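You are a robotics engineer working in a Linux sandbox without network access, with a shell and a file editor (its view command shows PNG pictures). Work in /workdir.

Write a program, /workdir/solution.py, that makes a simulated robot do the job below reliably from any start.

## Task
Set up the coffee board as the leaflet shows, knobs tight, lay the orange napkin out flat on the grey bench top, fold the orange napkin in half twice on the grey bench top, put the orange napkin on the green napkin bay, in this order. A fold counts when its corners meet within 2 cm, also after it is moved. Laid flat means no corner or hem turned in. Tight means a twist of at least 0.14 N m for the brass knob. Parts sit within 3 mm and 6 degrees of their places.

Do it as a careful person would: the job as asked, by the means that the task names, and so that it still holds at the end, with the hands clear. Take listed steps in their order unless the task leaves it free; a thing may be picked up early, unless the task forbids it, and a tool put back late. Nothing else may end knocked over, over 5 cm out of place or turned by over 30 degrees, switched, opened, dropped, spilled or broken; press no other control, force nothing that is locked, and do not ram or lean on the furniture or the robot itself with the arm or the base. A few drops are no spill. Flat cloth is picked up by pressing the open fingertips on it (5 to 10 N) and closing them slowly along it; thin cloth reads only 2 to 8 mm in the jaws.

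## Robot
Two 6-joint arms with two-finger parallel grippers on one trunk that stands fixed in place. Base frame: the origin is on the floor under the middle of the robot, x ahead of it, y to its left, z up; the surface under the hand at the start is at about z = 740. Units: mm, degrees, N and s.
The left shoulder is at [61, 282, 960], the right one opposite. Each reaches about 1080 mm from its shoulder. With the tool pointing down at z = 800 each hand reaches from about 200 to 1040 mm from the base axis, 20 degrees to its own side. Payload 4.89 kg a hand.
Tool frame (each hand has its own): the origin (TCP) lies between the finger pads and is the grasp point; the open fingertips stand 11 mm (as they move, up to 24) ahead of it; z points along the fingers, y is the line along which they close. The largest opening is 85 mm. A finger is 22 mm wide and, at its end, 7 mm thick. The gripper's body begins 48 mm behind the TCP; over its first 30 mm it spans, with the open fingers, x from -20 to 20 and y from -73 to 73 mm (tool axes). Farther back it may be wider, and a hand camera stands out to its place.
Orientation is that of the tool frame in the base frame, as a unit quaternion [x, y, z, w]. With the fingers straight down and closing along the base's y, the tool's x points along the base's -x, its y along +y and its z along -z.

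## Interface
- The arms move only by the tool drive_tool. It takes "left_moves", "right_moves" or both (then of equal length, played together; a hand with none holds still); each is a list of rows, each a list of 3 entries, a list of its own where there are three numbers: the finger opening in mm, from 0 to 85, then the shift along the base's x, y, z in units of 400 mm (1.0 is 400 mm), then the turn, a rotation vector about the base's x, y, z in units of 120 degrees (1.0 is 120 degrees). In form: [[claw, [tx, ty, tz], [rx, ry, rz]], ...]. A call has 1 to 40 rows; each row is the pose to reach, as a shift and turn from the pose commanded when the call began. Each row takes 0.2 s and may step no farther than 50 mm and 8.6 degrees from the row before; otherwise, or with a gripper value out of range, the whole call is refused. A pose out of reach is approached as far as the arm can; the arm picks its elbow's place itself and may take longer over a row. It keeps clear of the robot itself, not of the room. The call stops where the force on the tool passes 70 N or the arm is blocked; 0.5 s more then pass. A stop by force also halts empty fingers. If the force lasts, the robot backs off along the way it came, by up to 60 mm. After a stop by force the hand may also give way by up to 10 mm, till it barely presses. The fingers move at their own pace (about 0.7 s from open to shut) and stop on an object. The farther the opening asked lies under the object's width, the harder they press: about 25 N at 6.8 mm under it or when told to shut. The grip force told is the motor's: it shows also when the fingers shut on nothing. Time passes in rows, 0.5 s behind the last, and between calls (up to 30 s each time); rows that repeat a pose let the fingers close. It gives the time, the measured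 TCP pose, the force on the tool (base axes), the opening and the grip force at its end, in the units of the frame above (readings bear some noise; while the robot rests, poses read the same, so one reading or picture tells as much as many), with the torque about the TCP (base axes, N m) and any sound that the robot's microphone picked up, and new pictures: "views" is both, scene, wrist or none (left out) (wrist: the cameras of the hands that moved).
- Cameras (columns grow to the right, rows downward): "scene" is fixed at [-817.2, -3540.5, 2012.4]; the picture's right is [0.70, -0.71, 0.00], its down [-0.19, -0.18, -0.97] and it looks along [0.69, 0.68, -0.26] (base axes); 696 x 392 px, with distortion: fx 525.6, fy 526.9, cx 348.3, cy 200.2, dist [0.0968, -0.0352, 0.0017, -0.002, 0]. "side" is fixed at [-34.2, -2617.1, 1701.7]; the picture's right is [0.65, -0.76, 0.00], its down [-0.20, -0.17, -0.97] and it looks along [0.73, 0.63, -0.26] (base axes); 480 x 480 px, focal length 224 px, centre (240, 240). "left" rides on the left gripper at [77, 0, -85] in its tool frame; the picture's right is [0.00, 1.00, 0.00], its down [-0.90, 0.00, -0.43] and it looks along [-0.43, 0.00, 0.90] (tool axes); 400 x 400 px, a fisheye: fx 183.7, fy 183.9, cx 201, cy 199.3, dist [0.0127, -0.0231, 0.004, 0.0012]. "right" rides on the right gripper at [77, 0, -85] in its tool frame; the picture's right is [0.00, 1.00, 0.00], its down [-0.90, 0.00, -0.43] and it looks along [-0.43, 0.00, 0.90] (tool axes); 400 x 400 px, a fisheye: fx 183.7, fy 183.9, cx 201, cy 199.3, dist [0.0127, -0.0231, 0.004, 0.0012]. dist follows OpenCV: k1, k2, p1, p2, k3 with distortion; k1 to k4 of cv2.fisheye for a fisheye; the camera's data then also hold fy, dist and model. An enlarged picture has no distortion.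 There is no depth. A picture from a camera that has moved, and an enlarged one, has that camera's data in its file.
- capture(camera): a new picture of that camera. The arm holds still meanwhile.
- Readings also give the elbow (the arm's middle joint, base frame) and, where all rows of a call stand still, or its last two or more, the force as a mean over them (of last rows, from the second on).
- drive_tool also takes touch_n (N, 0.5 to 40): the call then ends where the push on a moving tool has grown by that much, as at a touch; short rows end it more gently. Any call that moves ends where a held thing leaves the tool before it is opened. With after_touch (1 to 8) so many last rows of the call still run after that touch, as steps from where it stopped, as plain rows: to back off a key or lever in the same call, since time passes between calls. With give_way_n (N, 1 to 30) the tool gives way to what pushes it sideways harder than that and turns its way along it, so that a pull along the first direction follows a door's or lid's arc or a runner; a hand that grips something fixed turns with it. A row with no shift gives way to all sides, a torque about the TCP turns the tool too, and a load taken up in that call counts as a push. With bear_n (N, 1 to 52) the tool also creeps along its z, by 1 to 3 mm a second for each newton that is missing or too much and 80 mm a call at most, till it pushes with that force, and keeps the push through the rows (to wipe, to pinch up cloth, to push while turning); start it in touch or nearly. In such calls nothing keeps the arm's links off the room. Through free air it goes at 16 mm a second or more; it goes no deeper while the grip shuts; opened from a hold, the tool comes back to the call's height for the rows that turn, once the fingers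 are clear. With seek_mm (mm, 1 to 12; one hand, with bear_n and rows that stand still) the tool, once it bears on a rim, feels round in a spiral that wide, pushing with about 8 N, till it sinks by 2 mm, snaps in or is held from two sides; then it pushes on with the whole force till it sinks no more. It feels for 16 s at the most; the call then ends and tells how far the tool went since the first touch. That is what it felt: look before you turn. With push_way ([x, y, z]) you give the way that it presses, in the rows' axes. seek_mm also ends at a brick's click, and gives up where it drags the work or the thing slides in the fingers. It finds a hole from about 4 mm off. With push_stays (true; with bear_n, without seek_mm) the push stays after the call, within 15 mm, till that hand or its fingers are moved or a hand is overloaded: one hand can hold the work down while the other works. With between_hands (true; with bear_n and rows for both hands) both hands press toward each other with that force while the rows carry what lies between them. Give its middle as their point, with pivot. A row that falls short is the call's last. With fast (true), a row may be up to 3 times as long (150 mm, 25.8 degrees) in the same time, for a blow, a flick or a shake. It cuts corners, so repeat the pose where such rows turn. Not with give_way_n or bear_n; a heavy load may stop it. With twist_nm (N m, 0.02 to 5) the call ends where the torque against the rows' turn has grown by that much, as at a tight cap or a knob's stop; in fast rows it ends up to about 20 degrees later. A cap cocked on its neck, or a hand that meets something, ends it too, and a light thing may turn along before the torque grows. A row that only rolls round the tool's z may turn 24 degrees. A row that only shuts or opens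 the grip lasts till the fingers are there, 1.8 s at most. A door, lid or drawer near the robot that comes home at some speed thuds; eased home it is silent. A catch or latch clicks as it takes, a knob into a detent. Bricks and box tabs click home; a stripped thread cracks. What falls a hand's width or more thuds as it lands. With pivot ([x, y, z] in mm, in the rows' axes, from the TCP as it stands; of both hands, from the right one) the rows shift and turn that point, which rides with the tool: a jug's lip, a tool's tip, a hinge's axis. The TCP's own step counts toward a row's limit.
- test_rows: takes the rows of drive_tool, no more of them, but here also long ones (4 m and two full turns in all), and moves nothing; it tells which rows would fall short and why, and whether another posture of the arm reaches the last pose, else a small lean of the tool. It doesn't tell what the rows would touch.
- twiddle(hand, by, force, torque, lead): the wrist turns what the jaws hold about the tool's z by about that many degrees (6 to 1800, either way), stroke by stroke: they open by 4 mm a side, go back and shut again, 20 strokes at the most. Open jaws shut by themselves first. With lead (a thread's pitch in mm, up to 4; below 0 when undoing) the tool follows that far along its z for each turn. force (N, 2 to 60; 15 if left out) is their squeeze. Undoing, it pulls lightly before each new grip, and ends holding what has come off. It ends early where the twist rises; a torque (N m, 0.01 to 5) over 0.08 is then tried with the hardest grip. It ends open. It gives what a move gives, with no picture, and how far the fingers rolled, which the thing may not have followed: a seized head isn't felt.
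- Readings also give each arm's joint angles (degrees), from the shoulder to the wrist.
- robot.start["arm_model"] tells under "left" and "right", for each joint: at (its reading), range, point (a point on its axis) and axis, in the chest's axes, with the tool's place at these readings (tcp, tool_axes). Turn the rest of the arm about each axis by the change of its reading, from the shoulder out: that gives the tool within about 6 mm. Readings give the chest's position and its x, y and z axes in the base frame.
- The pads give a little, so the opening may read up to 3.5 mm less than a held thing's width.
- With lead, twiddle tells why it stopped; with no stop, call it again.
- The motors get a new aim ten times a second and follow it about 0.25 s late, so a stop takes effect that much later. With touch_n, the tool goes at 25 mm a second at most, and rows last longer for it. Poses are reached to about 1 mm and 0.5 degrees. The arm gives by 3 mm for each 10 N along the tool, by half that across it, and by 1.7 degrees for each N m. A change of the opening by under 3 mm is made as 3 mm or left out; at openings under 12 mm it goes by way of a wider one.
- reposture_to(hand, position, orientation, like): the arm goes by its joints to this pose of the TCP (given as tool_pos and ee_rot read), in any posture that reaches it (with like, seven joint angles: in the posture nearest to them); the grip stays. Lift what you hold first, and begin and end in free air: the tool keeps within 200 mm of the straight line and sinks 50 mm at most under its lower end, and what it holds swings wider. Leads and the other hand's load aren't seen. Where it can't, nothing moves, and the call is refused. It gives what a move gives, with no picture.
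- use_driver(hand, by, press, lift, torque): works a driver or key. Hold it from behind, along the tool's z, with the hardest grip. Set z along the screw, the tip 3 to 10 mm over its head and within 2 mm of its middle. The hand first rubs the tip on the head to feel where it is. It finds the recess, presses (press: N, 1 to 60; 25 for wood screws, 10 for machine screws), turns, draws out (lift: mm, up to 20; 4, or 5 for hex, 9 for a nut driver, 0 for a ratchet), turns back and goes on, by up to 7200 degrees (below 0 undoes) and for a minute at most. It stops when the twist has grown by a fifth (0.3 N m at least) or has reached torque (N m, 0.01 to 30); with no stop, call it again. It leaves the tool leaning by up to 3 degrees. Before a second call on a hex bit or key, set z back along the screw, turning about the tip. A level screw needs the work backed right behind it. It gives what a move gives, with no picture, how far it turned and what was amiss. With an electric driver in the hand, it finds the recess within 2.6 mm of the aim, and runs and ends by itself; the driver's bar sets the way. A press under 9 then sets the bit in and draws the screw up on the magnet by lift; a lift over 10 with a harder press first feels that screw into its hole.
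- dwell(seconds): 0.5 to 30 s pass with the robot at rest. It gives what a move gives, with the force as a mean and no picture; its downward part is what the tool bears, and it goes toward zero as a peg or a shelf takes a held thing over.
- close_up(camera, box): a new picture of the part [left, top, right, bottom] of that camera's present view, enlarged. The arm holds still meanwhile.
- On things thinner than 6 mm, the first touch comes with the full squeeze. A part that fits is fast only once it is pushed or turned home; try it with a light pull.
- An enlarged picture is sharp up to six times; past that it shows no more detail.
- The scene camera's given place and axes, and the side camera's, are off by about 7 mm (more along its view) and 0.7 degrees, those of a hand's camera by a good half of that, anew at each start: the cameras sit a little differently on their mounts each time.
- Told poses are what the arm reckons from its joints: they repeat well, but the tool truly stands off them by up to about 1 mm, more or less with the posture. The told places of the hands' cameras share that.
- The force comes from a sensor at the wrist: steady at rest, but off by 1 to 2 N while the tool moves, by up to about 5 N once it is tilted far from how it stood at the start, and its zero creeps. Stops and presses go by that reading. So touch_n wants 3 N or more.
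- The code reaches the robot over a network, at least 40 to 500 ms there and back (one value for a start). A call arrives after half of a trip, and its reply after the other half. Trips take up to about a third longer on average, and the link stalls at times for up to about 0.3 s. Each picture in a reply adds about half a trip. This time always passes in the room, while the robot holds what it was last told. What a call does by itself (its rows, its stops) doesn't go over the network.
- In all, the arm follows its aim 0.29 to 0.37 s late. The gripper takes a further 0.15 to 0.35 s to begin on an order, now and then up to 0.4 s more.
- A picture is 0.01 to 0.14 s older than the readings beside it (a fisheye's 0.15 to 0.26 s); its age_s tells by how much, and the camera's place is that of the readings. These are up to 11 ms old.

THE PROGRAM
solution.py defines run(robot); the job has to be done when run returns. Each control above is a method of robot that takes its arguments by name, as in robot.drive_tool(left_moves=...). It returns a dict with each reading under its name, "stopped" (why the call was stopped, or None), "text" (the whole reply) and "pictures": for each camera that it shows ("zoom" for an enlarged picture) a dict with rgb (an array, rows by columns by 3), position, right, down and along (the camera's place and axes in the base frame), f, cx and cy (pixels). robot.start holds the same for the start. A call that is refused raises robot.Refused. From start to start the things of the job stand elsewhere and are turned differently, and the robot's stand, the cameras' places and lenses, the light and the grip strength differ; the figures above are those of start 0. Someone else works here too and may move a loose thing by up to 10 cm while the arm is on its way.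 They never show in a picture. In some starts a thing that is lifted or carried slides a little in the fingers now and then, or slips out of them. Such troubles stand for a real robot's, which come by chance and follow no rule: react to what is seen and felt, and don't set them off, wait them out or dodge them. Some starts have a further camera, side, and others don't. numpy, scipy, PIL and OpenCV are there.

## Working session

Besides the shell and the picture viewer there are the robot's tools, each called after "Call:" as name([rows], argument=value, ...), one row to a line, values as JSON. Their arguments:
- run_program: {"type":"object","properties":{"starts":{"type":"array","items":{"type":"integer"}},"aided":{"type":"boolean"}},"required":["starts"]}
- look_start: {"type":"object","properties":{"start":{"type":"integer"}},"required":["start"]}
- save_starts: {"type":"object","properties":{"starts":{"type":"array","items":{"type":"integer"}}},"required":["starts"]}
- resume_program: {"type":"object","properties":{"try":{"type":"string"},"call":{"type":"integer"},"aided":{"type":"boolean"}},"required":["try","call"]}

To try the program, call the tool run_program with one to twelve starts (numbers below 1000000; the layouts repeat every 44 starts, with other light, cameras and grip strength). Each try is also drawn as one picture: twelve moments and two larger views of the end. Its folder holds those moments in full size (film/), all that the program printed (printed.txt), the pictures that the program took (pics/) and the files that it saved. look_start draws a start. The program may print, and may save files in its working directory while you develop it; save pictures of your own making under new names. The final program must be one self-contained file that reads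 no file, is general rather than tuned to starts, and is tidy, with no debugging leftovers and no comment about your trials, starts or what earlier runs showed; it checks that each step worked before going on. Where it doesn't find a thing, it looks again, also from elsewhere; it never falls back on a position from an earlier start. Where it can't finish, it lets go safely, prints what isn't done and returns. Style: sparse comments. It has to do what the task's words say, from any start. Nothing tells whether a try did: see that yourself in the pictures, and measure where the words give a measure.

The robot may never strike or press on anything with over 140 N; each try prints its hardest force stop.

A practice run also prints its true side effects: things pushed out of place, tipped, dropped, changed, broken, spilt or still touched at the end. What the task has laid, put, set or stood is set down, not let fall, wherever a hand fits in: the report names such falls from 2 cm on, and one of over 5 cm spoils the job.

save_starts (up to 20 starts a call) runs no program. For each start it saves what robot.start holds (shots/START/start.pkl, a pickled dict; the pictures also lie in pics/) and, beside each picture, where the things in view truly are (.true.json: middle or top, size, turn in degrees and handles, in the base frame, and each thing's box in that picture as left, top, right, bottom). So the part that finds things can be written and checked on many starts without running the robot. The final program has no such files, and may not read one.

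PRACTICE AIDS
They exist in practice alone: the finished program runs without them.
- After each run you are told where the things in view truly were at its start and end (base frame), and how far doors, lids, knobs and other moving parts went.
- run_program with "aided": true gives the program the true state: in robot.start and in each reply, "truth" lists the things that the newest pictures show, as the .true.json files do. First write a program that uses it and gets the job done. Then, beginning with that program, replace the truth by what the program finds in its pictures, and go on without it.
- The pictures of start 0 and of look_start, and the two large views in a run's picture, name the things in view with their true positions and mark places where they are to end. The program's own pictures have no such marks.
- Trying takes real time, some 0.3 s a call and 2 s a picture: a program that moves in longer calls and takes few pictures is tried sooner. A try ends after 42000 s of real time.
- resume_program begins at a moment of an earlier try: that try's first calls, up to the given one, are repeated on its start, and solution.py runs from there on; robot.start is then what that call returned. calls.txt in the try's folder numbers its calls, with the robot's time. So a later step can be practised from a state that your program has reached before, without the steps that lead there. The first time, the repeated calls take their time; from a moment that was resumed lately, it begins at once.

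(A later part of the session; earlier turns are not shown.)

```bash
cd /workdir && cat src/g_board.py
```

```text
# ---------------------------------------------------------------- handling rigid parts

SLANTS = (0, 8, -8, 15, -15, 22, -22)


def clearing(kind):
    """The opening with which the fingers pass the thing."""
    return min(85.0, kind.width + 14)


def holds(hand, kind):
    return hand.claw < kind.width and abs(hand.width - kind.width + 1.0) < 3.5


def tool(hand):
    return Place(hand.pos, hand.rot)


def grip_point(scene, kind, place, turn):
    inset = min(15.0, (kind.height - kind.depth) / 2)
    centre = place.world(kind.aside + (kind.depth + inset) * UP)
    pos = centre - frame(*turn).apply((tip(kind.width) - inset) * UP)
    lean, floor = np.radians(abs(turn[1])), BENCH + 1.5
    if place.lean > 12 and kind.upright is not BRIDGE:
        # Beside a fallen thing, the fingertips must stay above whatever lies lower than its axis.
        tips = pos + frame(*turn).apply(dots((-11, 11), np.linspace(-1, 1, 7) * (clearing(kind) / 2 + 13), tip(kind.width)))
        for other in [other for other in scene.things if other.place.lean < 3]:
            tops = (other.place.pos[2] + other.kind.solids[:, 5])[other.gaps(tips)[0].min(0) < 3]
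            floor = max([floor, *tops[tops < centre[2] - 3] + 0.8])
        if (norm((scene.cloth - pos)[:, :2]) < kind.width / 2 + 22).any():
            floor = max(floor, kind.hull(place)[:, 2].min() + 5)
    return at(pos, max(pos[2], floor + tip(kind.width) * np.cos(lean) + 11 * np.sin(lean)))


def grips(scene, hand, thing, place, tilts=(0,), spare=12):
    """The ways in which the hand can hold the thing at this place, as (cost, side, turn, tilt against its axis)."""
    kind, ways = thing.kind, []
    facing = place.yaw if kind.period or place.lean < 1 else heading(place.axis)
    for side, flip, tilt in itertools.product(kind.sides or range(0, 180, 15), (0, 180), tilts):
        yaw = wrap(facing + side + flip)
        turn, askew = (yaw, wrap(tilt + place.tilt(yaw))), abs(place.axis @ way(yaw + 90))
        if kind.upright is BRIDGE and askew > 0.1:
            turn, askew = turn_of(place.rot * frame(side + flip, tilt)), 0.0
        pos = grip_point(scene, kind, place, turn)
        if askew < (0.4 if kind.width < 60 else 0.1) and abs(turn[1]) < 53 and hand.reaches(pos, turn, spare) and hand.reaches(pos + 70 * UP, turn, 1):
            points = body(hand, pos, turn, clearing(kind))
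            cost = scene.crowding(points, [thing]) + 8 * scene.on_cloth(points) * (abs(turn[1]) > 25)
            for miss in thing.missed if place is thing.place else ():
                alike = (frame(*miss).inv() * frame(*turn)).as_matrix().diagonal()
                cost += (alike[2] > 0.95) * ((alike[1] > 0.95) + 1.5 * (abs(alike[1]) > 0.95))
            if cost < np.inf:
                ways.append((cost + abs(turn[1]) / 150 + (yaw / 600) ** 2 + 20 * askew ** 2, side + flip, turn, tilt))
    return ways


def pairing(kind, takes, puts):
    """The cheapest way to take and put with one grip, as (cost, turn to take, turn to put)."""
    pairs = [(take[0] + put[0], take[2], put[2]) for take in takes for put in puts
             if take[3] == put[3] and (not kind.period or abs(wrap(take[1] - put[1], kind.period)) < 1)]
    return min(pairs, default=(np.inf,))


def free_spots(scene, thing, hand, yaw):
    """Bare spots of the bench where the hand could stand the thing, the near and roomy first."""
    spots = Grid((scene.front + 50, -300), (900, 760), 20).points(BENCH).reshape(-1, 3)
    room = scene.room_for(thing, spots, yaw)
    order = np.argsort(norm(spots - thing.place.pos) / 25 - np.minimum(room, 50))
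    return [spots[k] for k in order if room[k] > 6 and hand.reaches(spots[k] + 100 * UP, (0, 0), 30)]


def cheapest(options):
    best = min(options, key=lambda option: option[0], default=[np.inf])
    return best[1:] if best[0] < np.inf else None


def route(scene, thing, goal):
    """The grips, hand and place for the next leg; a thing beyond one hand's reach goes by a free spot on the bench."""
    kind, hands, tilts = thing.kind, scene.bot.hands, (0, 15, -15, 30, -30, 42, -42)
    puts = {hand: grips(scene, hand, thing, goal, spare=25) for hand in hands}
    options = [(*pairing(kind, grips(scene, hand, thing, thing.place), puts[hand]), hand, goal) for hand in hands]
    for hand in hands if min(option[0] for option in options) > 1.6 else ():
        takes = grips(scene, hand, thing, thing.place, tilts)
        leaning, tried = {take[3] for take in sorted(takes)[:8]}, []
        if takes and kind is not KNOB:
            cost, *turns = pairing(kind, takes, grips(scene, hand, thing, goal, tilts[1:5], 25))
            options.append((cost + 1.0, *turns, hand, goal))
        for spot in free_spots(scene, thing, hand, goal.yaw) if takes else ():
            rest = Place(spot, goal.yaw)
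            if len(tried) < 5 and all(norm(spot - other) > 35 for other in tried):
                onward = min(pairing(kind, grips(scene, last, thing, rest, spare=25), puts[last])[0] for last in hands)
                if onward < np.inf:
                    cost, *turns = pairing(kind, takes, grips(scene, hand, thing, rest, leaning))
                    options.append((cost + onward + (2.5 if kind is POST else 0.6), *turns, hand, rest))
                    tried.append(spot)
    return cheapest(options)


def righting(scene, thing, goal):
    """The grips, hand and place that stand a fallen thing up, or else lay it where that can be done."""
    kind, options = thing.kind, []
    standing, lying = (np.outer((1, -1), tilts).ravel() for tilts in ((15, 30, 38, 45, 52), (70, 90, 110, 133)))
    for hand in scene.bot.hands:
        takes, spots = grips(scene, hand, thing, thing.place, [0, *standing, *lying]), []
        for spot in free_spots(scene, thing, hand, goal.yaw) if takes else ():
            spots += [spot] * (len(spots) < 6 and all(norm(spot - other) > 70 for other in spots))
        rests = [(0, Place(spot, goal.yaw)) for spot in spots] + [(-2, goal)] * (kind is POST)
        for spot, yaw, lean in itertools.product(spots, (90, -90), kind.upright.leans[1:2]):
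            rest = Place(spot, yaw) * resting(kind, lean)
            if scene.room(kind.hull(rest), [thing]).min() > 5:
                rests += [(3 + min(grips(scene, hand, thing, rest, standing), default=[np.inf])[0], rest)]
        for extra, rest in rests:
            cost, *turns = pairing(kind, takes, grips(scene, hand, thing, rest, {take[3] for take in takes}, 25))
            options.append((cost + extra + norm(rest.pos - thing.place.pos) / 1500, *turns, hand, rest))
    return cheapest(options)


def lower(hand, goal, turn, step=5.0, touch=5.0):
    """Down to the goal, ending early at a touch; tells how much of the way is left."""
    if "left the tool" in (hand.go((goal, turn), step=step, touch_n=touch)["stopped"] or ""):
        raise Trouble("the held thing slipped out")
    return hand.pos[2] - goal[2]


def take(scene, hand, thing, turn):
    """Looks at the thing from just above, grips and lifts it; False where it has to be planned anew."""
    kind = thing.kind
    pos, rise = grip_point(scene, kind, thing.place, turn), kind.height - kind.depth + 32
    back = -frame(*turn).apply(UP) if turn[2:] or kind is BRIDGE_END else UP
    travel(scene, hand, pos + rise * back, turn, 85)
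    place = pinpoint(hand, kind, thing.place, 8, True)
    if place is None:
        refind(scene, thing)
        return False
    log(' seen', kind.name, place.pos, 'moved', place.pos - thing.place.pos, versus(scene.bot, kind.name, place))  #dev
    turned = wrap(place.yaw - thing.place.yaw) if kind.period else 0.0
    moved, thing.place = norm(place.pos - thing.place.pos), place
    if moved > 4 or abs(turned) > 8:
        return False
    turn = (turn[0] + turned, *turn[1:])
    pos = grip_point(scene, kind, place, turn)
    guarded(hand.go((pos + (rise - 22) * back, turn, clearing(kind)), (None,), (None,)))
    if lower(hand, pos, turn) < 2.5:
        hand.grip(max(kind.width - 8, 0))
    log(' gripped', kind.name, hand.width, hand.pos - pos, hand.force, scene.bot.now[hand.name + '_grasp_force'])  #dev
    if not holds(hand, kind):
        thing.missed.append(turn)
        withdraw(hand, kind)
        return False
    thing.held = tool(hand).inverse() * place
    axis, centred = thing.held.axis, thing.held.pos - thing.held.world(kind.aside) * [0, 1, 0]
    thing.gripped = thing.held = Place(centred, Rot.from_rotvec(np.cross(axis, axis * [1, 0, 1])) * thing.held.rot)
    guarded(hand.go((hand.pos + 28 * UP,), step=10))
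    return True


def withdraw(hand, kind):
    hand.grip(clearing(kind))
    guarded(hand.go((hand.pos + (kind.height - kind.depth + 32) * UP,), (None, None, 85), (None,), (None,), step=20))


def check_hold(hand, thing, most=12):
    """Measures how the thing sits in the fingers now, for it may have slid down in them by up to so much more."""
    kind, first, last = thing.kind, tool(hand) * thing.gripped, tool(hand) * thing.held
    if not holds(hand, kind):
        raise Trouble(f"the {kind.name} slipped out")
    view = close_up(hand, np.r_[kind.hull(last, 6), kind.hull(last) - most * UP, kind.hull(last) + 4 * UP])
    starts = [Place(first.pos - by * UP, first.rot) for by in range(-9 * (kind is POST), 19, 3)]
    starts += [Place(last.pos - by * UP, last.rot) for by in np.arange(0, most, 3)]
    slack, axes = [0.7, 0.5, 1.2, 1, 1.2, 3 * (kind is MUG)], tool(hand)
    if kind is LID:
        # Held by its short knob, it tips between the pads where its plug meets the rim.
        slack, axes = [0.15, 0.3, 1.2, 0.3, 2.5, 0], tool(hand) * Place((tip(kind.width) - 5) * UP)
        starts += [axes * Place(np.zeros(3), Rot.from_euler("y", by, degrees=True)) * axes.inverse() * last for by in (-9, -5, 5, 9)]
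    places = [fit(kind.edges, start, [view], slack, (2, 1.2, 0.7, 0.5), axes) for start in starts]
    thing.place = max(places, key=lambda place: support(kind.edges, place, view) - min(norm(place.pos - last.pos), 14) / 200)
    if support(kind.edges, thing.place, view) < 0.62 and most < min(kind.height - kind.depth, 34):
        return check_hold(hand, thing, min(kind.height - kind.depth, 34))
    keep('held_' + kind.name.replace(' ', '_'), view, (thing.place.pos, thing.place.rot.as_quat()))  #dev
    log(' held', kind.name, hand.width, 'change', thing.place.pos - first.pos, (thing.place.rot * first.rot.inv()).as_rotvec(degrees=True), support(kind.edges, thing.place, view), versus(hand.bot, kind.name, thing.place))  #dev
    thing.held = tool(hand).inverse() * thing.place


def aim(thing, goal, yaw):
    """The tool pose, near this yaw, that brings the held thing level onto the goal."""
    axis = thing.held.rot.apply(UP)
    tilt = wrap(np.degrees(np.arctan2(-axis[0], -axis[2])) + goal.tilt(yaw))
    if thing.kind.period:
        yaw += wrap(goal.yaw - Place(np.zeros(3), frame(yaw, tilt) * thing.held.rot).yaw, thing.kind.period)
    return goal.pos - frame(yaw, tilt).apply(thing.held.pos), (yaw, tilt)


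def hover(scene, hand, thing, goal, yaw, height):
    pos, turn = aim(thing, goal, yaw)
    travel(scene, hand, pos + height * UP, turn, load=thing)
    check_hold(hand, thing)


def descend(hand, thing, goal, entry):
    """Lets the held thing down until it bears; tells how far above the goal it then stands."""
    pos, turn = aim(thing, goal, hand.turn[0])
    level = max(hand.pos[2] + 3, pos[2] + entry + 3)
    guarded(hand.go((at(hand.pos, level),), (at(pos, level), turn), (None,)))
    if level < pos[2] + entry + 6 or lower(hand, pos + (entry + 4) * UP, turn) < 2:
        for _ in range(3):
            if entry and norm((hand.pos - pos)[:2]) > 0.25:
                hand.shift(at(pos - hand.pos, 0), 2)
        lower(hand, pos - 5 * UP, turn, 0.8 if entry in range(1, 20) else 1.5, 3.5)
    if hand.pos[2] - pos[2] > entry + 2 or thing.kind is LID:
        check_hold(hand, thing, np.clip(hand.pos[2] - pos[2] - entry + 6, 12, 36))
    thing.place = tool(hand) * thing.held
    log(' down', thing.kind.name, thing.place.pos - goal.pos, hand.force, versus(hand.bot, thing.kind.name, thing.place))  #dev
    return thing.place.pos[2] - goal.pos[2]


def hemmed_in(hand):
    """Whether the held thing meets a wall on either side, as it does in its socket."""
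    across, forces = hand.rot.apply([0, 1, 0]), []
    hand.shift(3 * UP, 2)
    for by in (2, -4, 2):
        hand.shift(by * across, 3)
        hand.shift([0, 0, 0], 2)
        forces.append(hand.force @ across)
    hand.shift(-2 * UP, 2)
    log(' hemmed', np.array(forces))  #dev
    return abs(forces[1] - forces[0]) > 2


def set_down(scene, hand, thing, rest, yaw):
    """Stands the held thing on a bare spot of the bench."""
    for attempt in range(5):
        hover(scene, hand, thing, rest, yaw, 40)
        scene.note_cloth(picture(hand))
        if scene.room_for(thing, rest.pos, rest.yaw) > 0:
            if descend(hand, thing, rest, 0) < (3 if rest.lean < 1 else 12) or attempt > 1:
                if rest.lean < 1:
                    thing.kind, thing.place = thing.kind.upright, Place(at(thing.place.pos, BENCH), thing.place.yaw)
                thing.missed = []
                return withdraw(hand, thing.kind)
            scene.cloth = np.r_[scene.cloth, [rest.pos]]
        rest, yaw = next_spot(scene, hand, thing), hand.turn[0]
    raise Lost(f"there is no bare spot for the {thing.kind.name}")


def next_spot(scene, hand, thing):
    """A bare place for the held thing: upright if the hand can manage that, else as it lies in the fingers."""
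    kind, place, spots = thing.kind, thing.place, free_spots(scene, thing, hand, thing.place.yaw)
    foot = place.pos - at(kind.middle(place), kind.hull(place)[:, 2].min())
    for rest in [Place(spot, place.yaw) for spot in spots] + [Place(spot + foot, place.rot) for spot in spots]:
        pos, turn = aim(thing, rest, hand.turn[0])
        if hand.reaches(pos, turn) and scene.crowding(body(hand, pos + 3 * UP, turn, clearing(kind)), [thing]) < 1:
            if scene.room(kind.hull(rest), [thing]).min() > 3:
                return rest
    raise Lost(f"there is no bare spot for the {kind.name}")


def check_board(scene, hand):
    """Where the board lies as seen from the hand's present pose."""
    board = scene.one(BOARD)
    view = close_up(hand, board.place.world(dots((-15, 200), (-105, 105), 16)))
    place = fit(BOARD.edges, board.place, [view], doubt(BOARD, 2, 1, 1, 0.2), (5, 3, 2, 1.2, 0.8, 0.5))
    keep('board', view, (place.pos, place.rot.as_quat()))  #dev
    log(' board', place.pos - board.place.pos, place.yaw - board.place.yaw, place.lean, support(BOARD.edges, place, view))  #dev
    if support(BOARD.edges, place, view) < (0.22 if norm(place.pos - board.place.pos) < 2.5 else 0.35):
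        return None
    place = Place(at(place.pos, BENCH), place.yaw)
    if norm(place.pos - board.place.pos) > 1.5:
        scene.move_board(place)
    return place


def offset_of(hand, edges, place):
    """How far a part that is to take another stands off its place on the board."""
    points = place.world(np.concatenate([edge(place.local(hand.pos)) for edge in edges])[:, 0])
    view = close_up(hand, points[:, None] + ring(np.zeros(3), 12, 4))
    starts = [Place(place.pos + shift, place.rot) for shift in (np.zeros(3), *ring(np.zeros(3), 1.8, 6))]
    found = max((fit(edges, start, [view], [1.5, 1.5, 0, 0, 0, 0], (1.5, 1, 0.7, 0.5)) for start in starts),
                key=lambda found: support(edges, found, view) - norm(found.pos - place.pos) / 40)
    keep('guide', view, (found.pos, found.rot.as_quat()))  #dev
    log(' guide', found.pos - place.pos, support(edges, found, view))  #dev
    return (found.pos - place.pos) * (support(edges, found, view) > 0.5)


def insert(scene, hand, thing, seat, yaw, entry, guide):
    """Carries the held thing over its seat and feels for the way in; tells whether it went home."""
    kind = thing.kind
    pecks = sorted(dots(range(-3, 4), range(-2, 3), 0), key=lambda peck: np.hypot(peck[0], 1.6 * peck[1]))
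    for attempt in range(4):
        hover(scene, hand, thing, scene.one(BOARD).place * seat, yaw, entry + 32)
        board, yaw = check_board(scene, hand), hand.turn[0]
        if board is None:
            return False
        goal = board * seat
        if guide is not None:
            goal.pos += offset_of(hand, STUD if guide.kind is POST else guide.kind.edges, board * guide.seat)
        for peck in [pecks[max(attempt - 1, 0)]] if kind is KNOB else pecks[:11 + 8 * attempt]:
            nudge = spin(yaw).apply(peck) * (0.8 if kind in (POST, LID) else 1.3)
            left = descend(hand, thing, Place(goal.pos + nudge, goal.rot), entry)
            if kind is LID and thing.place.lean > 3.5:
                continue
            if left < np.clip(entry / 2 - 1.5, 2, 10) and (kind is not POST or hemmed_in(hand)):
                log(' in', kind.name, attempt, peck)  #dev
                return True
            if not entry / 2 < left < entry + 3:
                break
        if kind is KNOB:
            # It may have caught the thread, and would then pull the post out.
            guarded(hand.go((None, (yaw + 60, hand.turn[1]))))
        if abs(hand.turn[1]) > 35:
            break
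    return False


def screw_down(hand):
    """Turns a knob that sits on its stud until it is tight."""
    for _ in range(7):
        reply = hand.bot.call("twiddle", hand=hand.name, by=1800, force=20, torque=0.2, lead=1.0)
        hand.claw, hand.turn[0] = hand.width, heading(hand.rot.apply([-1, 0, 0]))
        log(' twiddle', reply['stopped'], reply.get('fingers rolled'), hand.pos, reply.get('sound'))  #dev
        said = reply["stopped"] or ""
        twist = re.search(r"about (\d+\.\d+) N m", said)
        if "torque asked for" in said or twist and float(twist[1]) > 0.165:
            return
        if "nothing" in said:
            raise Trouble("the knob came off its stud")
    print("Not confirmed: one knob did not reach the full twist.")


def sits_right(scene, hand, thing, goal):
    """Looks at a part that has been let go, if need be from more sides; a cocked lid can seem level from one."""
    kind, proofs = thing.kind, 0
    thing.place = goal
    for swing in (0, 80, -160):
        if swing:
            turn = (hand.turn[0] + swing, 0)
            travel(scene, hand, within_reach(hand, goal.pos + (kind.height + 70) * UP, turn), turn, 85)
        place = pinpoint(hand, kind, goal, 5, True)
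        if place is not None:
            log(' after', kind.name, place.pos - goal.pos, wrap(place.yaw - goal.yaw, kind.period or 1), versus(scene.bot, kind.name, goal))  #dev
            thing.place = place
            proofs += norm(place.pos - goal.pos) < 2.6 and abs(wrap(place.yaw - goal.yaw, kind.period or 1)) < 5 and place.lean < 4
            if proofs > (kind is LID):
                return True
            if place.lean > 7:
                break
    return False


def relocate(scene, thing, rests):
    """Stands a thing on the handiest of these places; one that comes to lie otherwise meanwhile is left to the caller."""
    kind, lying, tilts = thing.kind.upright, thing.kind, SLANTS if thing.kind is BRIDGE_END else (0, 15, 30)
    for _ in range(6):
        if thing.kind is not lying:
            return
        takes = {hand: grips(scene, hand, thing, thing.place, tilts) for hand in scene.bot.hands}
        plan = cheapest([(*pairing(kind, takes[hand], grips(scene, hand, thing, rest, tilts)), hand, rest)
                         for hand in scene.bot.hands for rest in rests])
        if plan is None:
            break
        taking, putting, hand, rest = plan
        try:
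            park(scene, hand.other)
            if take(scene, hand, thing, taking):
                thing.home = thing.home or thing.place
                set_down(scene, hand, thing, rest, putting[0])
                thing.place = pinpoint(hand, kind, thing.place, 8, True) or thing.place
                log('relocated', kind.name, thing.place.pos, thing.place.yaw, 'for', rest.pos, rest.yaw, 'from', thing.home.pos, thing.home.yaw)  #dev
                if norm(thing.place.pos - rest.pos) < 15:
                    return
        except Trouble:
            log(' trouble', why())  #dev
            make_safe(scene, hand, thing, rest)
    raise Lost(f"the {kind.name} could not be moved")


def draw_out(scene, thing):
    """Takes a thing that is hemmed in by whatever sticks out, a knob also by its faces, and lays it farther off as it lies."""
    kind, bearing, options = thing.kind, heading(thing.place.axis), []
    hull, middle = kind.hull(thing.place), kind.middle(thing.place)
    nips = [(thing.place.world(share * kind.height * UP), bearing, kind.width) for share in (0.1, 0.3, 0.5, 0.7)]
    nips += [(middle + by * way(bearing + 90), bearing + 90, kind.height) for by in (0, -7, 7) if kind.upright is KNOB]
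    upright = not 12 < thing.place.lean < 168
    if upright:
        nips = [(at(middle, hull[:, 2].max() - 2) + 7 * way(yaw), yaw, kind.width) for yaw in range(0, 360, 45)]
    for hand in scene.bot.hands:
        shifts = [spot - at(middle, hull[:, 2].min()) for spot in free_spots(scene, thing, hand, 0)[:60]]
        shifts = sorted(shifts, key=lambda shift: norm(shift) / 20 - min(scene.room(hull + shift, [thing]).min(), 70))[:1]
        for shift, (point, yaw, width), skew, tilt, sink in itertools.product(shifts, nips, (0, 15, 165, 180, 195, 345), SLANTS, (10, 6, 2)):
            turn = (wrap(yaw + skew), tilt)
            pos = point - frame(*turn).apply((tip(width) - sink) * UP)
            if all(hand.reaches(point, turn) for point in (pos, pos + 70 * UP, pos + shift)):
                cost = scene.crowding(body(hand, pos, turn, width + 8), [thing]) + norm(point - middle) / kind.height - sink / 10
                options.append((cost + (abs(tilt) + abs(wrap(skew, 180))) / 40, hand, pos, turn, width, shift, point))
    if cheapest(options) is None:
        return False
    hand, pos, turn, width, shift, point = cheapest(options)
    log('draw out', kind.name, hand.name, pos, turn, width, shift)  #dev
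    try:
        park(scene, hand.other)
        travel(scene, hand, pos + 50 * UP, turn, width + 8)
        if lower(hand, pos, turn) < 4 and hand.grip(width - 10) > width - 8:
            thing.held = thing.gripped = tool(hand).inverse() * thing.place
            guarded(hand.go((hand.pos + at(2.5 * upright * (point - middle), 28),), step=10))
            travel(scene, hand, pos + shift + 35 * UP, turn, load=thing)
            lower(hand, pos + shift - 4 * UP, turn, 2.5, 3.5)
            thing.place, thing.missed = tool(hand) * thing.held, []
        withdraw(hand, kind)
    except Trouble:
        log(' trouble', why())  #dev
        make_safe(scene, hand, thing, Place(pos + shift))
    refind(scene, thing)
    return True


def make_room(scene, thing):
    """Stands the nearest loose part farther off, so that the fingers can get at the thing; the bridge itself is lifted out by an end."""
    if thing.place.lean > 12 and thing.kind.width < 60 and draw_out(scene, thing):
        return
    hull, fast = thing.kind.hull(thing.place), [BOARD, LEAFLET, POST] + [HOLDER] * (thing.kind is POST)
    loose = [other for other in scene.things if other is not thing and other.seat is None
             and other.kind not in fast and other.gaps(hull)[0].min() < 50]
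    if thing.kind.upright is BRIDGE:
        kind, thing.kind = thing.kind, BRIDGE_END
        ends = [thing.place * Place(np.zeros(3), by) for by in (0, 180)]
        end = cheapest([(grip[0], end) for end in ends for hand in scene.bot.hands for grip in grips(scene, hand, thing, end, SLANTS)])
        thing.kind, thing.place, loose = (BRIDGE_END, end[0], [thing]) if end else (kind, thing.place, loose)
    if not loose:
        if thing.kind.width < 60 and draw_out(scene, thing):
            return
        raise Lost(f"neither hand can get at the {thing.kind.name}")
    other = min(loose, key=lambda other: other.gaps(hull)[0].min() - other.kind.height / 4)
    spots = [[spot for spot in free_spots(scene, other, hand, other.place.yaw) if norm(spot - hull).min() > 110] for hand in scene.bot.hands]
    log('make room', other.kind.name)  #dev
    relocate(scene, other, [Place(spot, other.place.yaw) for own in spots for spot in own[:12:3]])


def install(scene, thing, seat, entry, guide=None, final=None):
    """Brings one part to its seat on the board; entry is how deep it goes in, guide the part that takes it."""
    kind, hand, upset = thing.kind.upright, scene.bot.left, False
    for _ in range(14):
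        try:
            goal = scene.one(BOARD).place * seat
            if upset and make_safe(scene, hand, thing, goal) and kind is not KNOB:
                thing.seat = seat
                return
            upset = False
            plan = (righting if thing.kind is not kind or thing.place.lean > 12 else route)(scene, thing, goal)
            if plan is None:
                make_room(scene, thing)
                continue
            taking, putting, hand, rest = plan
            log('route', kind.name, hand.name, np.array(taking), np.array(putting), 'relay' if rest is not goal else '', rest.pos, round(rest.lean))  #dev
            park(scene, hand.other)
            if not take(scene, hand, thing, taking):
                continue
            if rest is not goal:
                set_down(scene, hand, thing, rest, putting[0])
            elif not insert(scene, hand, thing, seat, putting[0], entry, guide):
                set_down(scene, hand, thing, next_spot(scene, hand, thing), hand.turn[0])
                recheck_board(scene, hand)
            else:
                if kind is KNOB:
                    screw_down(hand)
                withdraw(hand, kind)
                board = check_board(scene, hand) or scene.one(BOARD).place
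                if sits_right(scene, hand, thing, board * (final or seat)) or kind is KNOB:
                    thing.seat = final or seat
                    return
        except Trouble:
            log(' trouble', why(), hand.width, hand.pos, [x for x in true(scene.bot, {v: k for k, v in _NM.items()}[kind.name])])  #dev
            upset = True
    raise Lost(f"the {kind.name} could not be put in its place")


def make_safe(scene, hand, thing, goal):
    """After a mishap: stands down what the hand still holds and gets clear; tells whether the thing fell into its place."""
    hand.turn[0] = heading(hand.rot.apply([0, 1, 0])) - 90
    if thing.held is not None and holds(hand, thing.kind):
        thing.place = tool(hand) * thing.held
        set_down(scene, hand, thing, next_spot(scene, hand, thing), hand.turn[0])
    else:
        back = at(thing.place.pos - hand.pos, 0)
        astray = hand.claw < thing.kind.width and norm(back) > 25
        withdraw(hand, thing.kind)
        if norm((hand.pos - goal.pos)[:2]) < 25 and thing.kind is thing.kind.upright:
            if sits_right(scene, hand, thing, goal):
                return True
            if thing.place is goal:
                refind(scene, thing)
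        elif astray:
            thing.place = Place(at(hand.pos + unit(back) * min(norm(back) / 2, 120), BENCH))
            refind(scene, thing)
    return False


def recheck_board(scene, hand):
    """Finds the board anew, and moves its parts along with it."""
    board = scene.one(BOARD)
    look_over(scene, hand, board.place.pos - [60, 0, 0])
    chart = Chart(picture(hand), Grid.around(board.place.pos, 380, 2.0))
    _, guess = chart.search(BOARD, Grid.around(board.place.pos, 120, 3.0), yaws=board.place.yaw + np.arange(-12, 13, 3.0))[0]
    view = close_up(hand, np.r_[BOARD.hull(guess, 15), BOARD.hull(board.place)])
    places = [fit(BOARD.edges, start, [view], doubt(BOARD, 6), (7, 5, 3, 2, 1.2, 0.8)) for start in (guess, board.place)]
    place = max(places, key=lambda place: support(BOARD.edges, place, view))
    log(' recheck', guess.pos - board.place.pos, place.pos - board.place.pos, place.yaw - board.place.yaw, support(BOARD.edges, place, view))  #dev
    if support(BOARD.edges, place, view) > 0.4:
        scene.move_board(place)


def set_up_board(scene):
    """The leaflet's steps: posts, mug, bridge, knobs, dripper, filter, the three pots, the lid."""
    def seat(xy, z):
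        return Place(at(xy, z))

    posts = sorted(scene.all(POST), key=lambda post: -post.place.pos[1])
    for post, socket in zip(posts, SOCKETS):
        install(scene, post, seat(socket, 8), 19)
    install(scene, scene.one(MUG), seat(WELLS["mug"], 8), 8)
    install(scene, scene.one(BRIDGE), seat(WELLS["mug"], 118), 20)
    for knob, post, socket in zip(scene.all(KNOB), posts, SOCKETS):
        install(scene, knob, seat(socket, 134.4), 4, post, seat(socket, 128))
    install(scene, scene.one(DRIPPER), seat(WELLS["mug"], 116.5), 12, scene.one(BRIDGE))
    install(scene, scene.one(FILTER), seat(WELLS["mug"], 136), 42)
    for kind in (SUGAR, MILK, GLASS):
        install(scene, scene.one(kind), seat(WELLS[kind.name], 8), 8)
    install(scene, scene.one(LID), seat(WELLS["sugar pot"], 41.7), 7, scene.one(SUGAR))
```

```bash
cd /workdir && cat src/i_napkin.py
```

```text
# ---------------------------------------------------------------- laying the napkin flat

def workplace(scene):
    """The middle of the bare bench beside the board, where both hands reach."""
    return np.array([scene.front + 165, scene.one(BOARD).place.pos[1] - 390, BENCH])


def nip(sheet, index, other, hand):
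    """Point and yaw for a pinch with one finger on this tip of the outline and one as near as may be on the hem."""
    line = sheet.outline
    inward = unit(sum(unit(line[(index + by) % len(line)] - line[index]) for by in (-12, -7, 7, 12)))
    outer = line[index] + 11 * inward
    turns = np.arange(-75, 76, 5.0)
    bearings = heading(line[other] - line[index]) + turns
    firm = np.min([sheet.depth(outer + by * way(bearings)) for by in (25, 47)], 0)
    cramped = np.maximum(84 + 23.5 * np.cos(np.radians(turns)) - norm(line[other] - line[index]) / 2, 0)
    bearing = bearings[(np.minimum(firm, 9) - np.abs(turns) / 12 - cramped / 2).argmax()]
    return outer + 23.5 * way(bearing), wrap(bearing + 90 * hand.side)


def choose_hem(sheet, tried, chance):
    """The two tips of the outline that most likely end one hem, the left one first."""
    line, (index, angles), options = sheet.outline, sheet.tips(), []
    for (a, angle_a), (b, angle_b) in itertools.permutations(zip(index, angles), 2):
        steps, chord = (b - a) % len(line), norm(line[a] - line[b])
        length = norm(np.diff(line[np.linspace(a, a + steps, 9).astype(int) % len(line)], axis=0)).sum()
        between = angles[((index - a) % len(line) > 0) & ((index - a) % len(line) < steps)]
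        cost = (max(angle_a - 95, 0) + max(angle_b - 95, 0)) / 25 + np.maximum(135 - between, 0).sum() / 30
        cost += max(length - 285, 0) / 25 + max(255 - length, 0) / 60 + (length - chord) / 50
        cost += 1.5 * all(norm(tried - line[k]).min() < 55 for k in (a, b)) + max(205 - chord, 0) / 12
        cost += np.interp(sheet.share, (0.4, 0.8), (0.2, 4)) * (abs(line[a, 1] - line[b, 1]) < 0.43 * chord)
        options.append((cost + chance.uniform(0, 0.4), *sorted((a, b), key=lambda k: -line[k, 1])))
    if not options:
        raise Trouble("the napkin shows no corners")
    log('  hem', [(round(float(c), 1), line[a, :2].astype(int).tolist(), line[b, :2].astype(int).tolist()) for c, a, b in sorted(options)[:2]])  #dev
    return min(options)[1:]


def roomy(scene, pins, opening):
    """Whether both hands can stand upright on these points together."""
    poses = {hand: (fingertips(point, 4), (yaw, 0)) for hand, (point, yaw) in pins.items()}
    return hands_apart(poses, opening) > 0 and all(
        hand.reaches(pos + 60 * UP, turn) and pos[0] > scene.front + 14 and scene.crowding(body(hand, pos, turn, opening)) < 0.3
        for hand, (pos, turn) in poses.items())


def farthest(scene, ys, height):
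    """How far ahead both hands can hold the napkin at this height."""
    x = scene.front + 295
    while not all(hand.reaches(fingertips((x, y), height), (0, 0)) for hand, y in zip(scene.bot.hands, ys)) and x > 600:
        x -= 5
    return x


def lay_out(scene, sheet, tried, chance):
    """Lifts the napkin by two of its tips, draws it tight and lays it down trailing; tells where the tips now lie."""
    bot, front = scene.bot, scene.front
    ends = choose_hem(sheet, tried, chance)
    nips = {hand: nip(sheet, end, other, hand) for hand, end, other in zip(bot.hands, ends, ends[::-1])}
    left, right = sheet.outline[list(ends)]
    facing = heading(left - right) - 90
    ahead = (sheet.middle - left) @ way(facing) > 0
    sketch(scene, sheet, 'round', [point for point, _ in nips.values()])  #dev
    if abs(facing) > 65 or not roomy(scene, nips, 40):
        goal = workplace(scene)
        squared = {hand: (goal + spin(-facing).apply(point - sheet.middle), yaw - facing) for hand, (point, yaw) in nips.items()}
        if norm(goal - sheet.middle) < 120 and not roomy(scene, squared, 44):
            hand = bot.hands[sheet.angles(24)[list(ends)].argmin()]
            pinch(scene, {hand: nips[hand]}, 40)
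            put_down(scene)
            return np.zeros((1, 3))
        slide(scene, sheet, sheet.middle, goal, -facing)
        return goal + spin(-facing).apply(tried - sheet.middle)
    pinch(scene, nips, 40)
    for hand in [hand for hand in bot.hands if not has_cloth(hand)]:
        point, yaw = nips[hand]
        point = point + 8 * unit(sheet.middle - point)
        if hands_apart({hand: (fingertips(point), (yaw, 0)), hand.other: (hand.other.pos, hand.other.turn)}, 28) > 0:
            pinch(scene, {hand: (point, yaw)}, 56)
    check_cloth(bot.hands)
    held(scene, 'pinched')  #dev
    middle, left_y = (bot.left.pos + bot.right.pos) / 2, workplace(scene)[1] + 100
    apart = norm((bot.left.pos - bot.right.pos)[:2])
    y = left_y - max(apart / 2, 130)
    carry(bot, [(min(middle[0], front + 200), min(middle[1], y), 150), (front + 150, y, 310)])
    apart += tauten(bot, 360 - apart)
    check_cloth(bot.hands)
    y, ys = left_y - apart / 2, (left_y, left_y - apart)
    if ahead:
        x = farthest(scene, ys, 255)
        carry(bot, [(x - 30, y, 300), (x, y, 255), (x, y, 255), (front + 40, y, 3)], step=25)
    else:
        x = farthest(scene, ys, 3)
        carry(bot, [(front - 40, y, 310), (front - 40, y, 130), (front + 50, y, 50), (x - 50, y, 20), (x, y, 3)], step=30)
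    held(scene, 'laid')  #dev
    claws = [0] * 3 + [12] * 2 + list(range(16, 41, 4)) + [40] * 2
    bear({hand: [(claw, way(hand.turn[0] + 90 * hand.side) * claw / 2, 0) for claw in claws] for hand in bot.hands}, 4)
    lift_off(bot.hands)
    scene.napkin = at((workplace(scene)[0], y), BENCH)
    return np.array([at(hand.pos + [0, 15 * hand.side, 0], BENCH) for hand in bot.hands])


def span(ends):
    return norm((ends[0] - ends[1])[:2])


def stretch(scene, sheet, ends, length, turn=False):
    """Draws two corners apart, which takes out ripples and skew; if asked, then turns the napkin clockwise by a quarter."""
    ends = np.array([at(end, BENCH) for end in ends])
    middle, points = ends.mean(0), ends + 22 * unit(sheet.middle - ends)
    gain = unit(ends - ends[::-1]) * np.clip((length - span(ends)) / 2, 4, 28)
    goal = workplace(scene) - [0, 35, 0]
    angle, shift = (-90 - sheet.place.yaw, goal - middle) if turn else (0.0, np.zeros(3))
    steps = [(s, 0.0) for s in ramp(norm(gain[0]) / 4)[:-2]] + [(1.0, s) for s in ramp(24)[3:] if turn or s == 1]
    paths = [[middle + s * shift + spin(s * angle).apply(point + drawn * own - middle) for drawn, s in steps]
             for point, own in zip(points, gain)]
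    turns = [s * angle for _, s in steps]
    if abs(sheet.place.yaw) < 25 and all(roomy(scene, {hand: (path[k], turns[k] - angle / 2) for hand, path in zip(scene.bot.hands, paths)}, 16)
                                         for k in range(0, len(steps), 2)):
        pull(scene, paths, turns)
        scene.napkin = middle + shift
        return True
    slide(scene, sheet, sheet.middle, goal, -sheet.place.yaw)
    return False


def iron(scene, sheet, corner):
    """Strokes a corner that is turned over back out and presses its crease, while the other hand holds the napkin."""
    outward = way(heading(corner - sheet.middle))
    hand, yaw = scene.bot.hands[int(outward[1] < 0)], heading(outward)
    pins = {hand: (corner - 60 * outward, wrap(yaw - 90, 180)), hand.other: (corner - 280 * outward, wrap(yaw, 180))}
    if abs(sheet.place.yaw) > 20 or not all(roomy(scene, {**pins, hand: (corner - by * outward, pins[hand][1])}, 30) for by in (60, 16)):
        return slide(scene, sheet, sheet.middle, workplace(scene) - [0, 35, 0], -sheet.place.yaw)
    log('  iron', corner)  #dev
    touch_down(scene, pins, 30)
    hand.other.shift([0, 0, 0], 5, bear_n=3 + hand.other.tare, push_stays=True)
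    move({hand: [(fingertips(corner - 16 * outward, 3, 30),), (None,)]}, step=5)
    bear({hand: [(30, np.zeros(3), 0)] * 10}, 5)
    lift_off(scene.bot.hands)


def look_on_bench(scene, reach=240):
    """Looks at the napkin, after drawing it back if it hangs over the bench's edge."""
    for _ in range(4):
        sheet = look(scene, reach)
        if not sheet.overhangs:
            break
        slide(scene, sheet, sheet.middle, sheet.middle + [65, 0, 0])
    return sheet


def faults(sheet, corners, ironed):
    """By how many mm the hems and corners, and the diagonals, fall short of a flat napkin's."""
    sides, diagonals = norm((corners - np.roll(corners, 1, 0))[:, :2]), norm((corners[:2] - corners[2:])[:, :2])
    log('   est', sides.round(), diagonals.round(), sheet.chamfers().round())  #dev
    return max(260 - 4.5 * ironed - sides.min(), sheet.chamfers().max() - 7.5, 200 * (0.95 - sheet.share)), 368 - diagonals.min()


def flatten(scene):
    """Lays the napkin out until it shows four corners, then stretches it and wipes out one hem after another."""
    tried, chance = np.zeros((1, 3)), np.random.default_rng(int(scene.bot.now["time"]))
    touches, stalls, turned, drawn, ironed = 0, 0, False, False, False
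    for attempt in range(70):
        try:
            sheet = look_on_bench(scene)
            side, angle = sheet.squareness()
            sketch(scene, sheet, 'look')  #dev
            if sheet.share > 0.68 and side > 190 and angle < 150:
                corners = sheet.corners()
                tucked, skewed = np.array(faults(sheet, corners, ironed)) > max(attempt - 32, 0) / 4
                if not tucked and not skewed:
                    return
                if touches < 16 and (touches or sheet.share > 0.84 or stalls > 1):
                    hem = min([0, 3], [1, 2], key=lambda pair: span(corners[pair]))
                    if touches in (9, 10, 13) and sheet.chamfers().max() > 6.5:
                        iron(scene, sheet, corners[sheet.chamfers().argmax()])
                        ironed = True
                    elif touches and not drawn and span(corners[hem]) < 258 and sheet.chamfers()[hem].max() < 7.5:
                        stretch(scene, sheet, corners[hem], SIDE + 8)
                        drawn = True
                    elif turned and tucked and abs(sheet.place.yaw) < 15:
                        wipe_hem(scene, sheet)
                        turned = False
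                    elif tucked and touches:
                        turned, drawn = stretch(scene, sheet, corners[::2], SIDE * 2 ** 0.5, True), False
                    else:
                        stretch(scene, sheet, min(corners[::2], corners[1::2], key=span), SIDE * 2 ** 0.5)
                    touches, tried = touches + 1, np.zeros((1, 3))
                    continue
                stalls += 1
            touches, turned, drawn, tried = 0, False, False, lay_out(scene, sheet, tried, chance)
        except Trouble:
            log(' trouble', why())  #dev
            put_down(scene)
    raise Lost("the napkin would not lie flat")


def put_down(scene):
    """Lays whatever of the napkin one hand still holds out lengthwise, and gets the hands clear."""
    holding = [hand for hand in scene.bot.hands if has_cloth(hand)][-1:]
    for hand in [hand for hand in scene.bot.hands if hand not in holding]:
        hand.go((None, None, max(hand.claw, 30)), (None,), (None,), (None,))
        below = hand.pos[0] < scene.front + 20 and hand.pos[2] < BENCH + 60
        back = hand.pos + ([-15, 60 * hand.side, 0] if below else [0, 25 * hand.side, 0] - hand.rot.apply(50 * UP))
        hand.go((back,), (at(back, max(back[2], 900)),), (at(back, max(back[2], 960)), (0, 0, 0)), step=25)
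    for hand in holding:
        scene.napkin = workplace(scene)
        hand.go((at(hand.pos, max(hand.pos[2], 900)), (0, 0, 0)))
        hand.go((within_reach(hand, fingertips(hand.pos, 400), (0, 0)),))
        park(scene, hand.other)
        hand.go(*[(within_reach(hand, fingertips(scene.napkin + [x, y * hand.side, 0], height), (0, 0)),)
                  for x, y, height in ((-115, -150, 400), (-115, -150, 345), (110, 100, 12))],
                (None, None, 30), (None,), (None,), (None,), step=35)
        hand.go((hand.pos + 100 * UP,), step=20)


def shake_out(scene, sheet, toward, level=0.0):
    """Lifts the folded napkin by a light pinch of its top layer on that side, so that it falls open."""
    hand, spots = scene.bot.left, sheet.grid.points(BENCH)[sheet.mask]
    spot = spots[(np.minimum(sheet.depth(spots), 36) - norm(spots - toward) / 4).argmax()]
    for opening, force in ((24, 2.5), (36, 4.5), (56, 7)):
        if not has_cloth(hand):
            pinch(scene, {hand: (spot, 0)}, opening, level, force)
    check_cloth([hand])
    put_down(scene)


# ---------------------------------------------------------------- folding and stowing it

# The upper layers creep back when they are let go and carried, so each hand lays them this much farther in each fold.
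CREEP = np.array([[(1, 0, 0), (5, 0, 0)], [(-2.5, 6.5, 0), (-2.5, 6.5, 0)]])


def folding_line(scene):
    """The y at which the napkin can be folded without the left arm coming near the coffee things."""
    left, board = scene.bot.left, scene.one(BOARD).place.pos[1]
    for y in np.arange(board - 480, board - 601, -10):
        pos, turn, _ = sidelong(left, (scene.front + 185, y + 110), 17, 1)
        if min(arm_room(scene, left, pos - frame(*turn).apply(back * UP), turn) for back in (0, 50)) > 8:
            break
    return y


def has_folds(sheet, count):
    """Whether the outline is that of a napkin neatly folded so many times."""
    sizes = np.sort(sheet.size) - [(SIDE, SIDE), (SIDE / 2, SIDE), (SIDE / 2, SIDE / 2)][count]
    return (np.abs(sizes) < 18).all() and sheet.share * SIDE ** 2 > 0.84 * sheet.size.prod()


def offer(scene, sheet, folds, hems, y):
    """Turns the loose corners the given way and slides the near ones over the bench's edge; tells where all four lie."""
    for attempt in range(5):
        scene.hems = hems + sheet.place.yaw + 90 * round((scene.hems - hems - sheet.place.yaw) / 90) if folds else sheet.place.yaw
        turn = wrap(hems - scene.hems)
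        depth = sheet.size[round((turn + sheet.place.yaw) / 90) % 2]
        goal = at((scene.front + 28 + depth / 2, y), BENCH)
        if abs(turn) < 3 + attempt and (np.abs(goal - sheet.place.pos) < (30, 15, 1)).all():
            break
        slide(scene, sheet, sheet.place.pos, goal, turn)
        sheet = look_on_bench(scene, (240, 200, 160)[folds])
        sketch(scene, sheet, 'lined')  #dev
        if not has_folds(sheet, folds):
            raise Trouble("the napkin lost its shape on the way")
    corners = sheet.corners()
    shift = [scene.front - 18 - corners[[0] if folds == 2 else [0, 3], 0].mean(), 0, 0]
    slide(scene, sheet, sheet.place.pos, sheet.place.pos + shift, -np.clip(sheet.place.yaw, -4, 4))
    corners = sheet.place.pos + shift + spin(-np.clip(sheet.place.yaw, -4, 4)).apply(corners - sheet.place.pos)
    judge(scene, 'edge', corners)  #dev
    return corners


def far_corners(scene, expected):
    """Where the far corners lie, as seen by the hands that hold the near ones."""
    area = np.concatenate([ring(corner, 70, 8) for corner in expected])
    sheet = Sheet(scene, [close_up(hand, area) for hand in scene.bot.hands], expected.mean(0), 230)
    corners = np.array([sheet.corner(guess, outward) for guess, outward in zip(expected, unit(QUARTERS[1:3]))])
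    sketch(scene, sheet, 'far', corners)  #dev
    judge(scene, 'expected', expected)  #dev
    judge(scene, 'far', corners)  #dev
    return corners


def fold(scene, sheet, folds):
    """Takes the near corners by their faces and turns them over onto the far ones."""
    hands = scene.bot.hands
    corners = offer(scene, sheet, folds, 90 * folds, folding_line(scene) + 64 * folds)
    near, far = corners[[0, 3]], corners[[1, 2]]
    tips = np.array(list(scoop(scene, dict(zip(hands, near)), 26 - 2 * folds).values()))
    held(scene, 'scooped')  #dev
    beyond = (near - tips) * [-1, 1, 0] - CREEP[folds]
    tips[:, 1] -= np.array([0.5, -0.5]) * (3 + 6 * folds)  # a taut hem would spring aside when it is let go

    def swing(spots, stops, step=25):
        move({hand: [sidelong(hand, spot + [x, 0, 0], height, flip) for x, height, flip in stops] + [(None,)]
              for hand, spot in zip(hands, spots)}, step=step)
        check_cloth(hands)

    def landing(far):
        spots = far - beyond
        spots[:, 1] -= np.array([0.5, -0.5]) * max((spots - tips)[0, 1] - (spots - tips)[1, 1], 0)
        return spots * [1, 1, 0]

    swing(tips, [(0, 40, 0.08), (2, 90, 0.25), (2, 130, 0.44)])
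    far = np.array([at(corner, BENCH) for corner in far]) - [58 + 18 * folds, 0, 0]
    swing(landing(far), [(-95, 118, 0.61), (-65, 100, 0.72)], 16)
    far = far_corners(scene, far)
    spots = landing(far)
    swing(spots, [(-45, 82, 0.78), (-12, 40, 0.94), (-3, 24, 1), (0, 17, 1)], 16)
    held(scene, 'placed')  #dev
    for hand, spot in zip(hands, spots):
        slip_out(hand, sidelong(hand, spot, 17, 1, 18))
        held(scene, 'out')  #dev
    stand_up(hands)
    scene.napkin, scene.hems = at(far.mean(0) - [65, 0, 0], BENCH), 45.0 * folds
    held(scene, 'free')  #dev


def hanging(point, rise, reach=168.0):
    """The stop that holds the folded napkin's diagonal at this rise over the point that its closed corner lies on."""
    diagonal = way(-45)
    rot = Rot.from_rotvec(np.cross(UP, diagonal) * np.interp(rise, (5, 90), (45, 88)), degrees=True) * frame(-76, 90, -90)
    *turn, roll = turn_of(rot)
    pad = point + reach * (UP * np.sin(np.radians(rise)) - diagonal * np.cos(np.radians(rise))) + 14 * way(-135)
    return pad - rot.apply(tip(0) * UP), (*turn, wrap(roll + 90) - 90)


def stow(scene, sheet):
    """Carries the folded napkin by its four loose corners and lays it in the bay."""
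    hand, board = scene.bot.left, scene.one(BOARD)
    recheck_board(scene, hand)
    corners = offer(scene, sheet, 2, 135, workplace(scene)[1])
    length = norm((corners[0] - corners[2])[:2])
    scoop(scene, {hand: corners[0]}, 28)
    held(scene, 'scooped')  #dev
    start, reach = at(corners[0] + length * way(-45), BENCH), length - 24
    end = board.place.world(BAY) + length / 2 * way(-45) + [13, -15, 0]
    over = at((scene.front + 70, end[1]), BENCH + 90)
    move({hand: [hanging(start, rise, reach) for rise in (10, 25, 45, 65, 80)] + [hanging(start + 80 * UP, 80, reach)]}, step=22)
    check_cloth([hand])
    held(scene, 'hanging')  #dev
    move({hand: [hanging(point, 80, reach) for point in (over, end + 80 * UP, end + 20 * UP)] + [(None,)] * 3}, step=35)
    check_cloth([hand])
    move({hand: [hanging(end + drag * way(-45), rise, reach) for rise, drag in ((72, 12), (55, 12), (38, 9), (20, 5), (5, 0))]
          + [(None,)]}, step=14)
    held(scene, 'placed')  #dev
    slip_out(hand, (hand.pos + 7 * UP, None, 20))
    stand_up([hand])
    held(scene, 'free')  #dev


def look_in_bay(scene):
    """The napkin as it lies in the bay, or None."""
    hand, board = scene.bot.left, scene.one(BOARD)
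    look_over(scene, hand, board.place.world(BAY), z=1000)
    view = close_up(hand, ring(board.place.world(BAY), 135))
    try:
        sheet = Sheet(scene, [view], board.place.world(BAY), 140, board)
    except Trouble:
        return None
    sketch(scene, sheet, 'bay')  #dev
    log('  bay', board.place.local(sheet.place.pos) - BAY, sheet.overhangs)  #dev
    return sheet


def corners_meet(scene, sheet, bearing, limit):
    """Whether the loose corners that point this way lie within the limit; if not, they get a second look after a press."""
    hand, outward = scene.bot.hands[int(wrap(bearing) < 0)], way(bearing + sheet.place.yaw)
    corner = at(sheet.corner(sheet.outline[(sheet.outline @ outward).argmax()], outward), sheet.level) - 12 * outward
    for yaws in ((), wrap(bearing, 180) * np.array([1, -1])):
        for yaw in yaws:
            touch_down(scene, {hand: (corner - 10 * outward, yaw)}, 16, level=sheet.level - BENCH + 2)
            bear({hand: [(16, np.zeros(3), 0)] * 5}, 5)
            lift_off([hand], 45)
            held(scene, 'pressed')  #dev
        bring(scene, {hand: (corner + 45 * way(bearing) + 50 * UP, (wrap(bearing - 180), 0))}, 85)
        if gape(close_up(hand, ring(corner + 2 * UP, 42)), corner, bearing) < limit:
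            return True
    return False


def is_neat(scene, sheet, folds, leeway):
    """Whether the corners of the last fold meet; in a napkin that is folded anew, old creases can pass for hems."""
    loose, limit = [((), 0), ((45, -45), 26 if leeway else 16), ((0,), 18 + leeway)][folds]
    bearings = [45 + 90 * round((scene.hems + by - 45 - sheet.place.yaw) / 90) for by in loose]
    return (folds < 2 or sheet.size.max() < 147 + leeway) and all(corners_meet(scene, sheet, bearing, limit) for bearing in bearings)


def lies_in_bay(scene, sheet):
    offset = norm((scene.one(BOARD).place.local(sheet.place.pos) - BAY)[:2]) if sheet else np.inf
    return offset < 22 and has_folds(sheet, 2) and sheet.size.max() < 151


def settle(scene, leeway):
    """Tells whether the napkin lies neatly in the bay; one that lies there badly is taken back to the bench."""
    bay, sheet = scene.one(BOARD).place.world(BAY), look_in_bay(scene)
    if lies_in_bay(scene, sheet):
        neat, sheet = corners_meet(scene, sheet, 135, 16.5 + leeway), look_in_bay(scene)
        if neat and lies_in_bay(scene, sheet):
            return True
    if sheet:
        shake_out(scene, sheet, bay + [-20, 30, 0], 14)
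    return False


def fold_and_stow(scene):
    """Each step begins with a look; a napkin that has lost its shape, or whose corners gape, is laid flat anew."""
    scene.napkin, folds, leeway = scene.cloth.mean(0) if len(scene.cloth) else workplace(scene), None, 0.0
    scene.cloth = np.zeros((0, 3))
    for _ in range(40):
        try:
            if folds == 3:
                if settle(scene, leeway):
                    return
                folds, leeway = None, min(leeway + 1, 3.5)
            if folds is None:
                flatten(scene)
                log('FLAT', scene.bot.now['time'])  #dev
                folds = 0
            sheet = look_on_bench(scene, (240, 200, 160)[folds])
            sketch(scene, sheet, f'folds {folds}')  #dev
            if not has_folds(sheet, folds):
                folds = None
            elif not is_neat(scene, sheet, folds, leeway):
                folds, leeway = None, min(leeway + 1, 3.5)
                shake_out(scene, sheet, sheet.middle + [100, 150, 0])
            elif folds < 2:
                fold(scene, sheet, folds)
                folds += 1
            else:
                stow(scene, sheet)
                folds = 3
        except Trouble:
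            log(' trouble', why())  #dev
            put_down(scene)
    raise Lost("the napkin could not be folded neatly")
```

```bash
cd /workdir && cat dev/stages.py && python3 dev/stages.py dev/s093a.png 093_start175 093_start177 093_start178 093_start179 093_start180 && python3 dev/stages.py dev/s093b.png 093_start181 093_start182 093_start184 093_start185 093_start186; ls dev/s093*
```

```text
import sys
exec(open('/workdir/dev/pv.py').read())
def stages(run):
    out=[]
    for f in sorted(glob.glob(f'/workdir/runs/{run}/pics/*_zoom.png'),key=lambda f:int(os.path.basename(f).split('_')[0]))[-70:]:
        k=int(os.path.basename(f).split('_')[0]); v=pv(run,k)
        if v.eye[2]<1060: continue
        c=v.lift(np.array(v.rgb.shape[1::-1])/2,742); g=Grid.around(c,260,2.); P=g.points(742); im=v.sample(v.project(P))
        red=np.log((im[...,0]+5)/(im[...,1]+5)); ok=v.inside(v.project(P),2); m=largest((red>np.percentile(red[ok],15)+0.24)&ok)
        if m.any(): out.append((k,m.sum()*4/272**2,P[m].mean(0),v))
    i=len(out)-11-2*(run[-3:]=='173'); ims=[]
    for j,r in zip((i-4,i,i+4,len(out)-1),(175,175,110,125)):
        k,s,c,_=out[j]; g=Grid.around(c,r,r/130)
        two=[o[3].sample(o[3].project(g.points(742)))[:260,:260][::-1,::-1,::-1] for o in out[j:j+2]]
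        dark=ndimage.binary_dilation(two[0].max(-1)<0.55*two[-1].max(-1),iterations=2)
        im=np.where(dark[...,None],two[-1],two[0]).astype(np.uint8).copy()
        cv2.putText(im,f'{run[-3:]} #{k}',(2,14),0,.5,(255,0,0),1); ims.append(im)
    return np.vstack(ims)
cv2.imwrite(sys.argv[1],np.hstack([stages(r) for r in sys.argv[2:]]))
dev/s093a.png
dev/s093b.png
```

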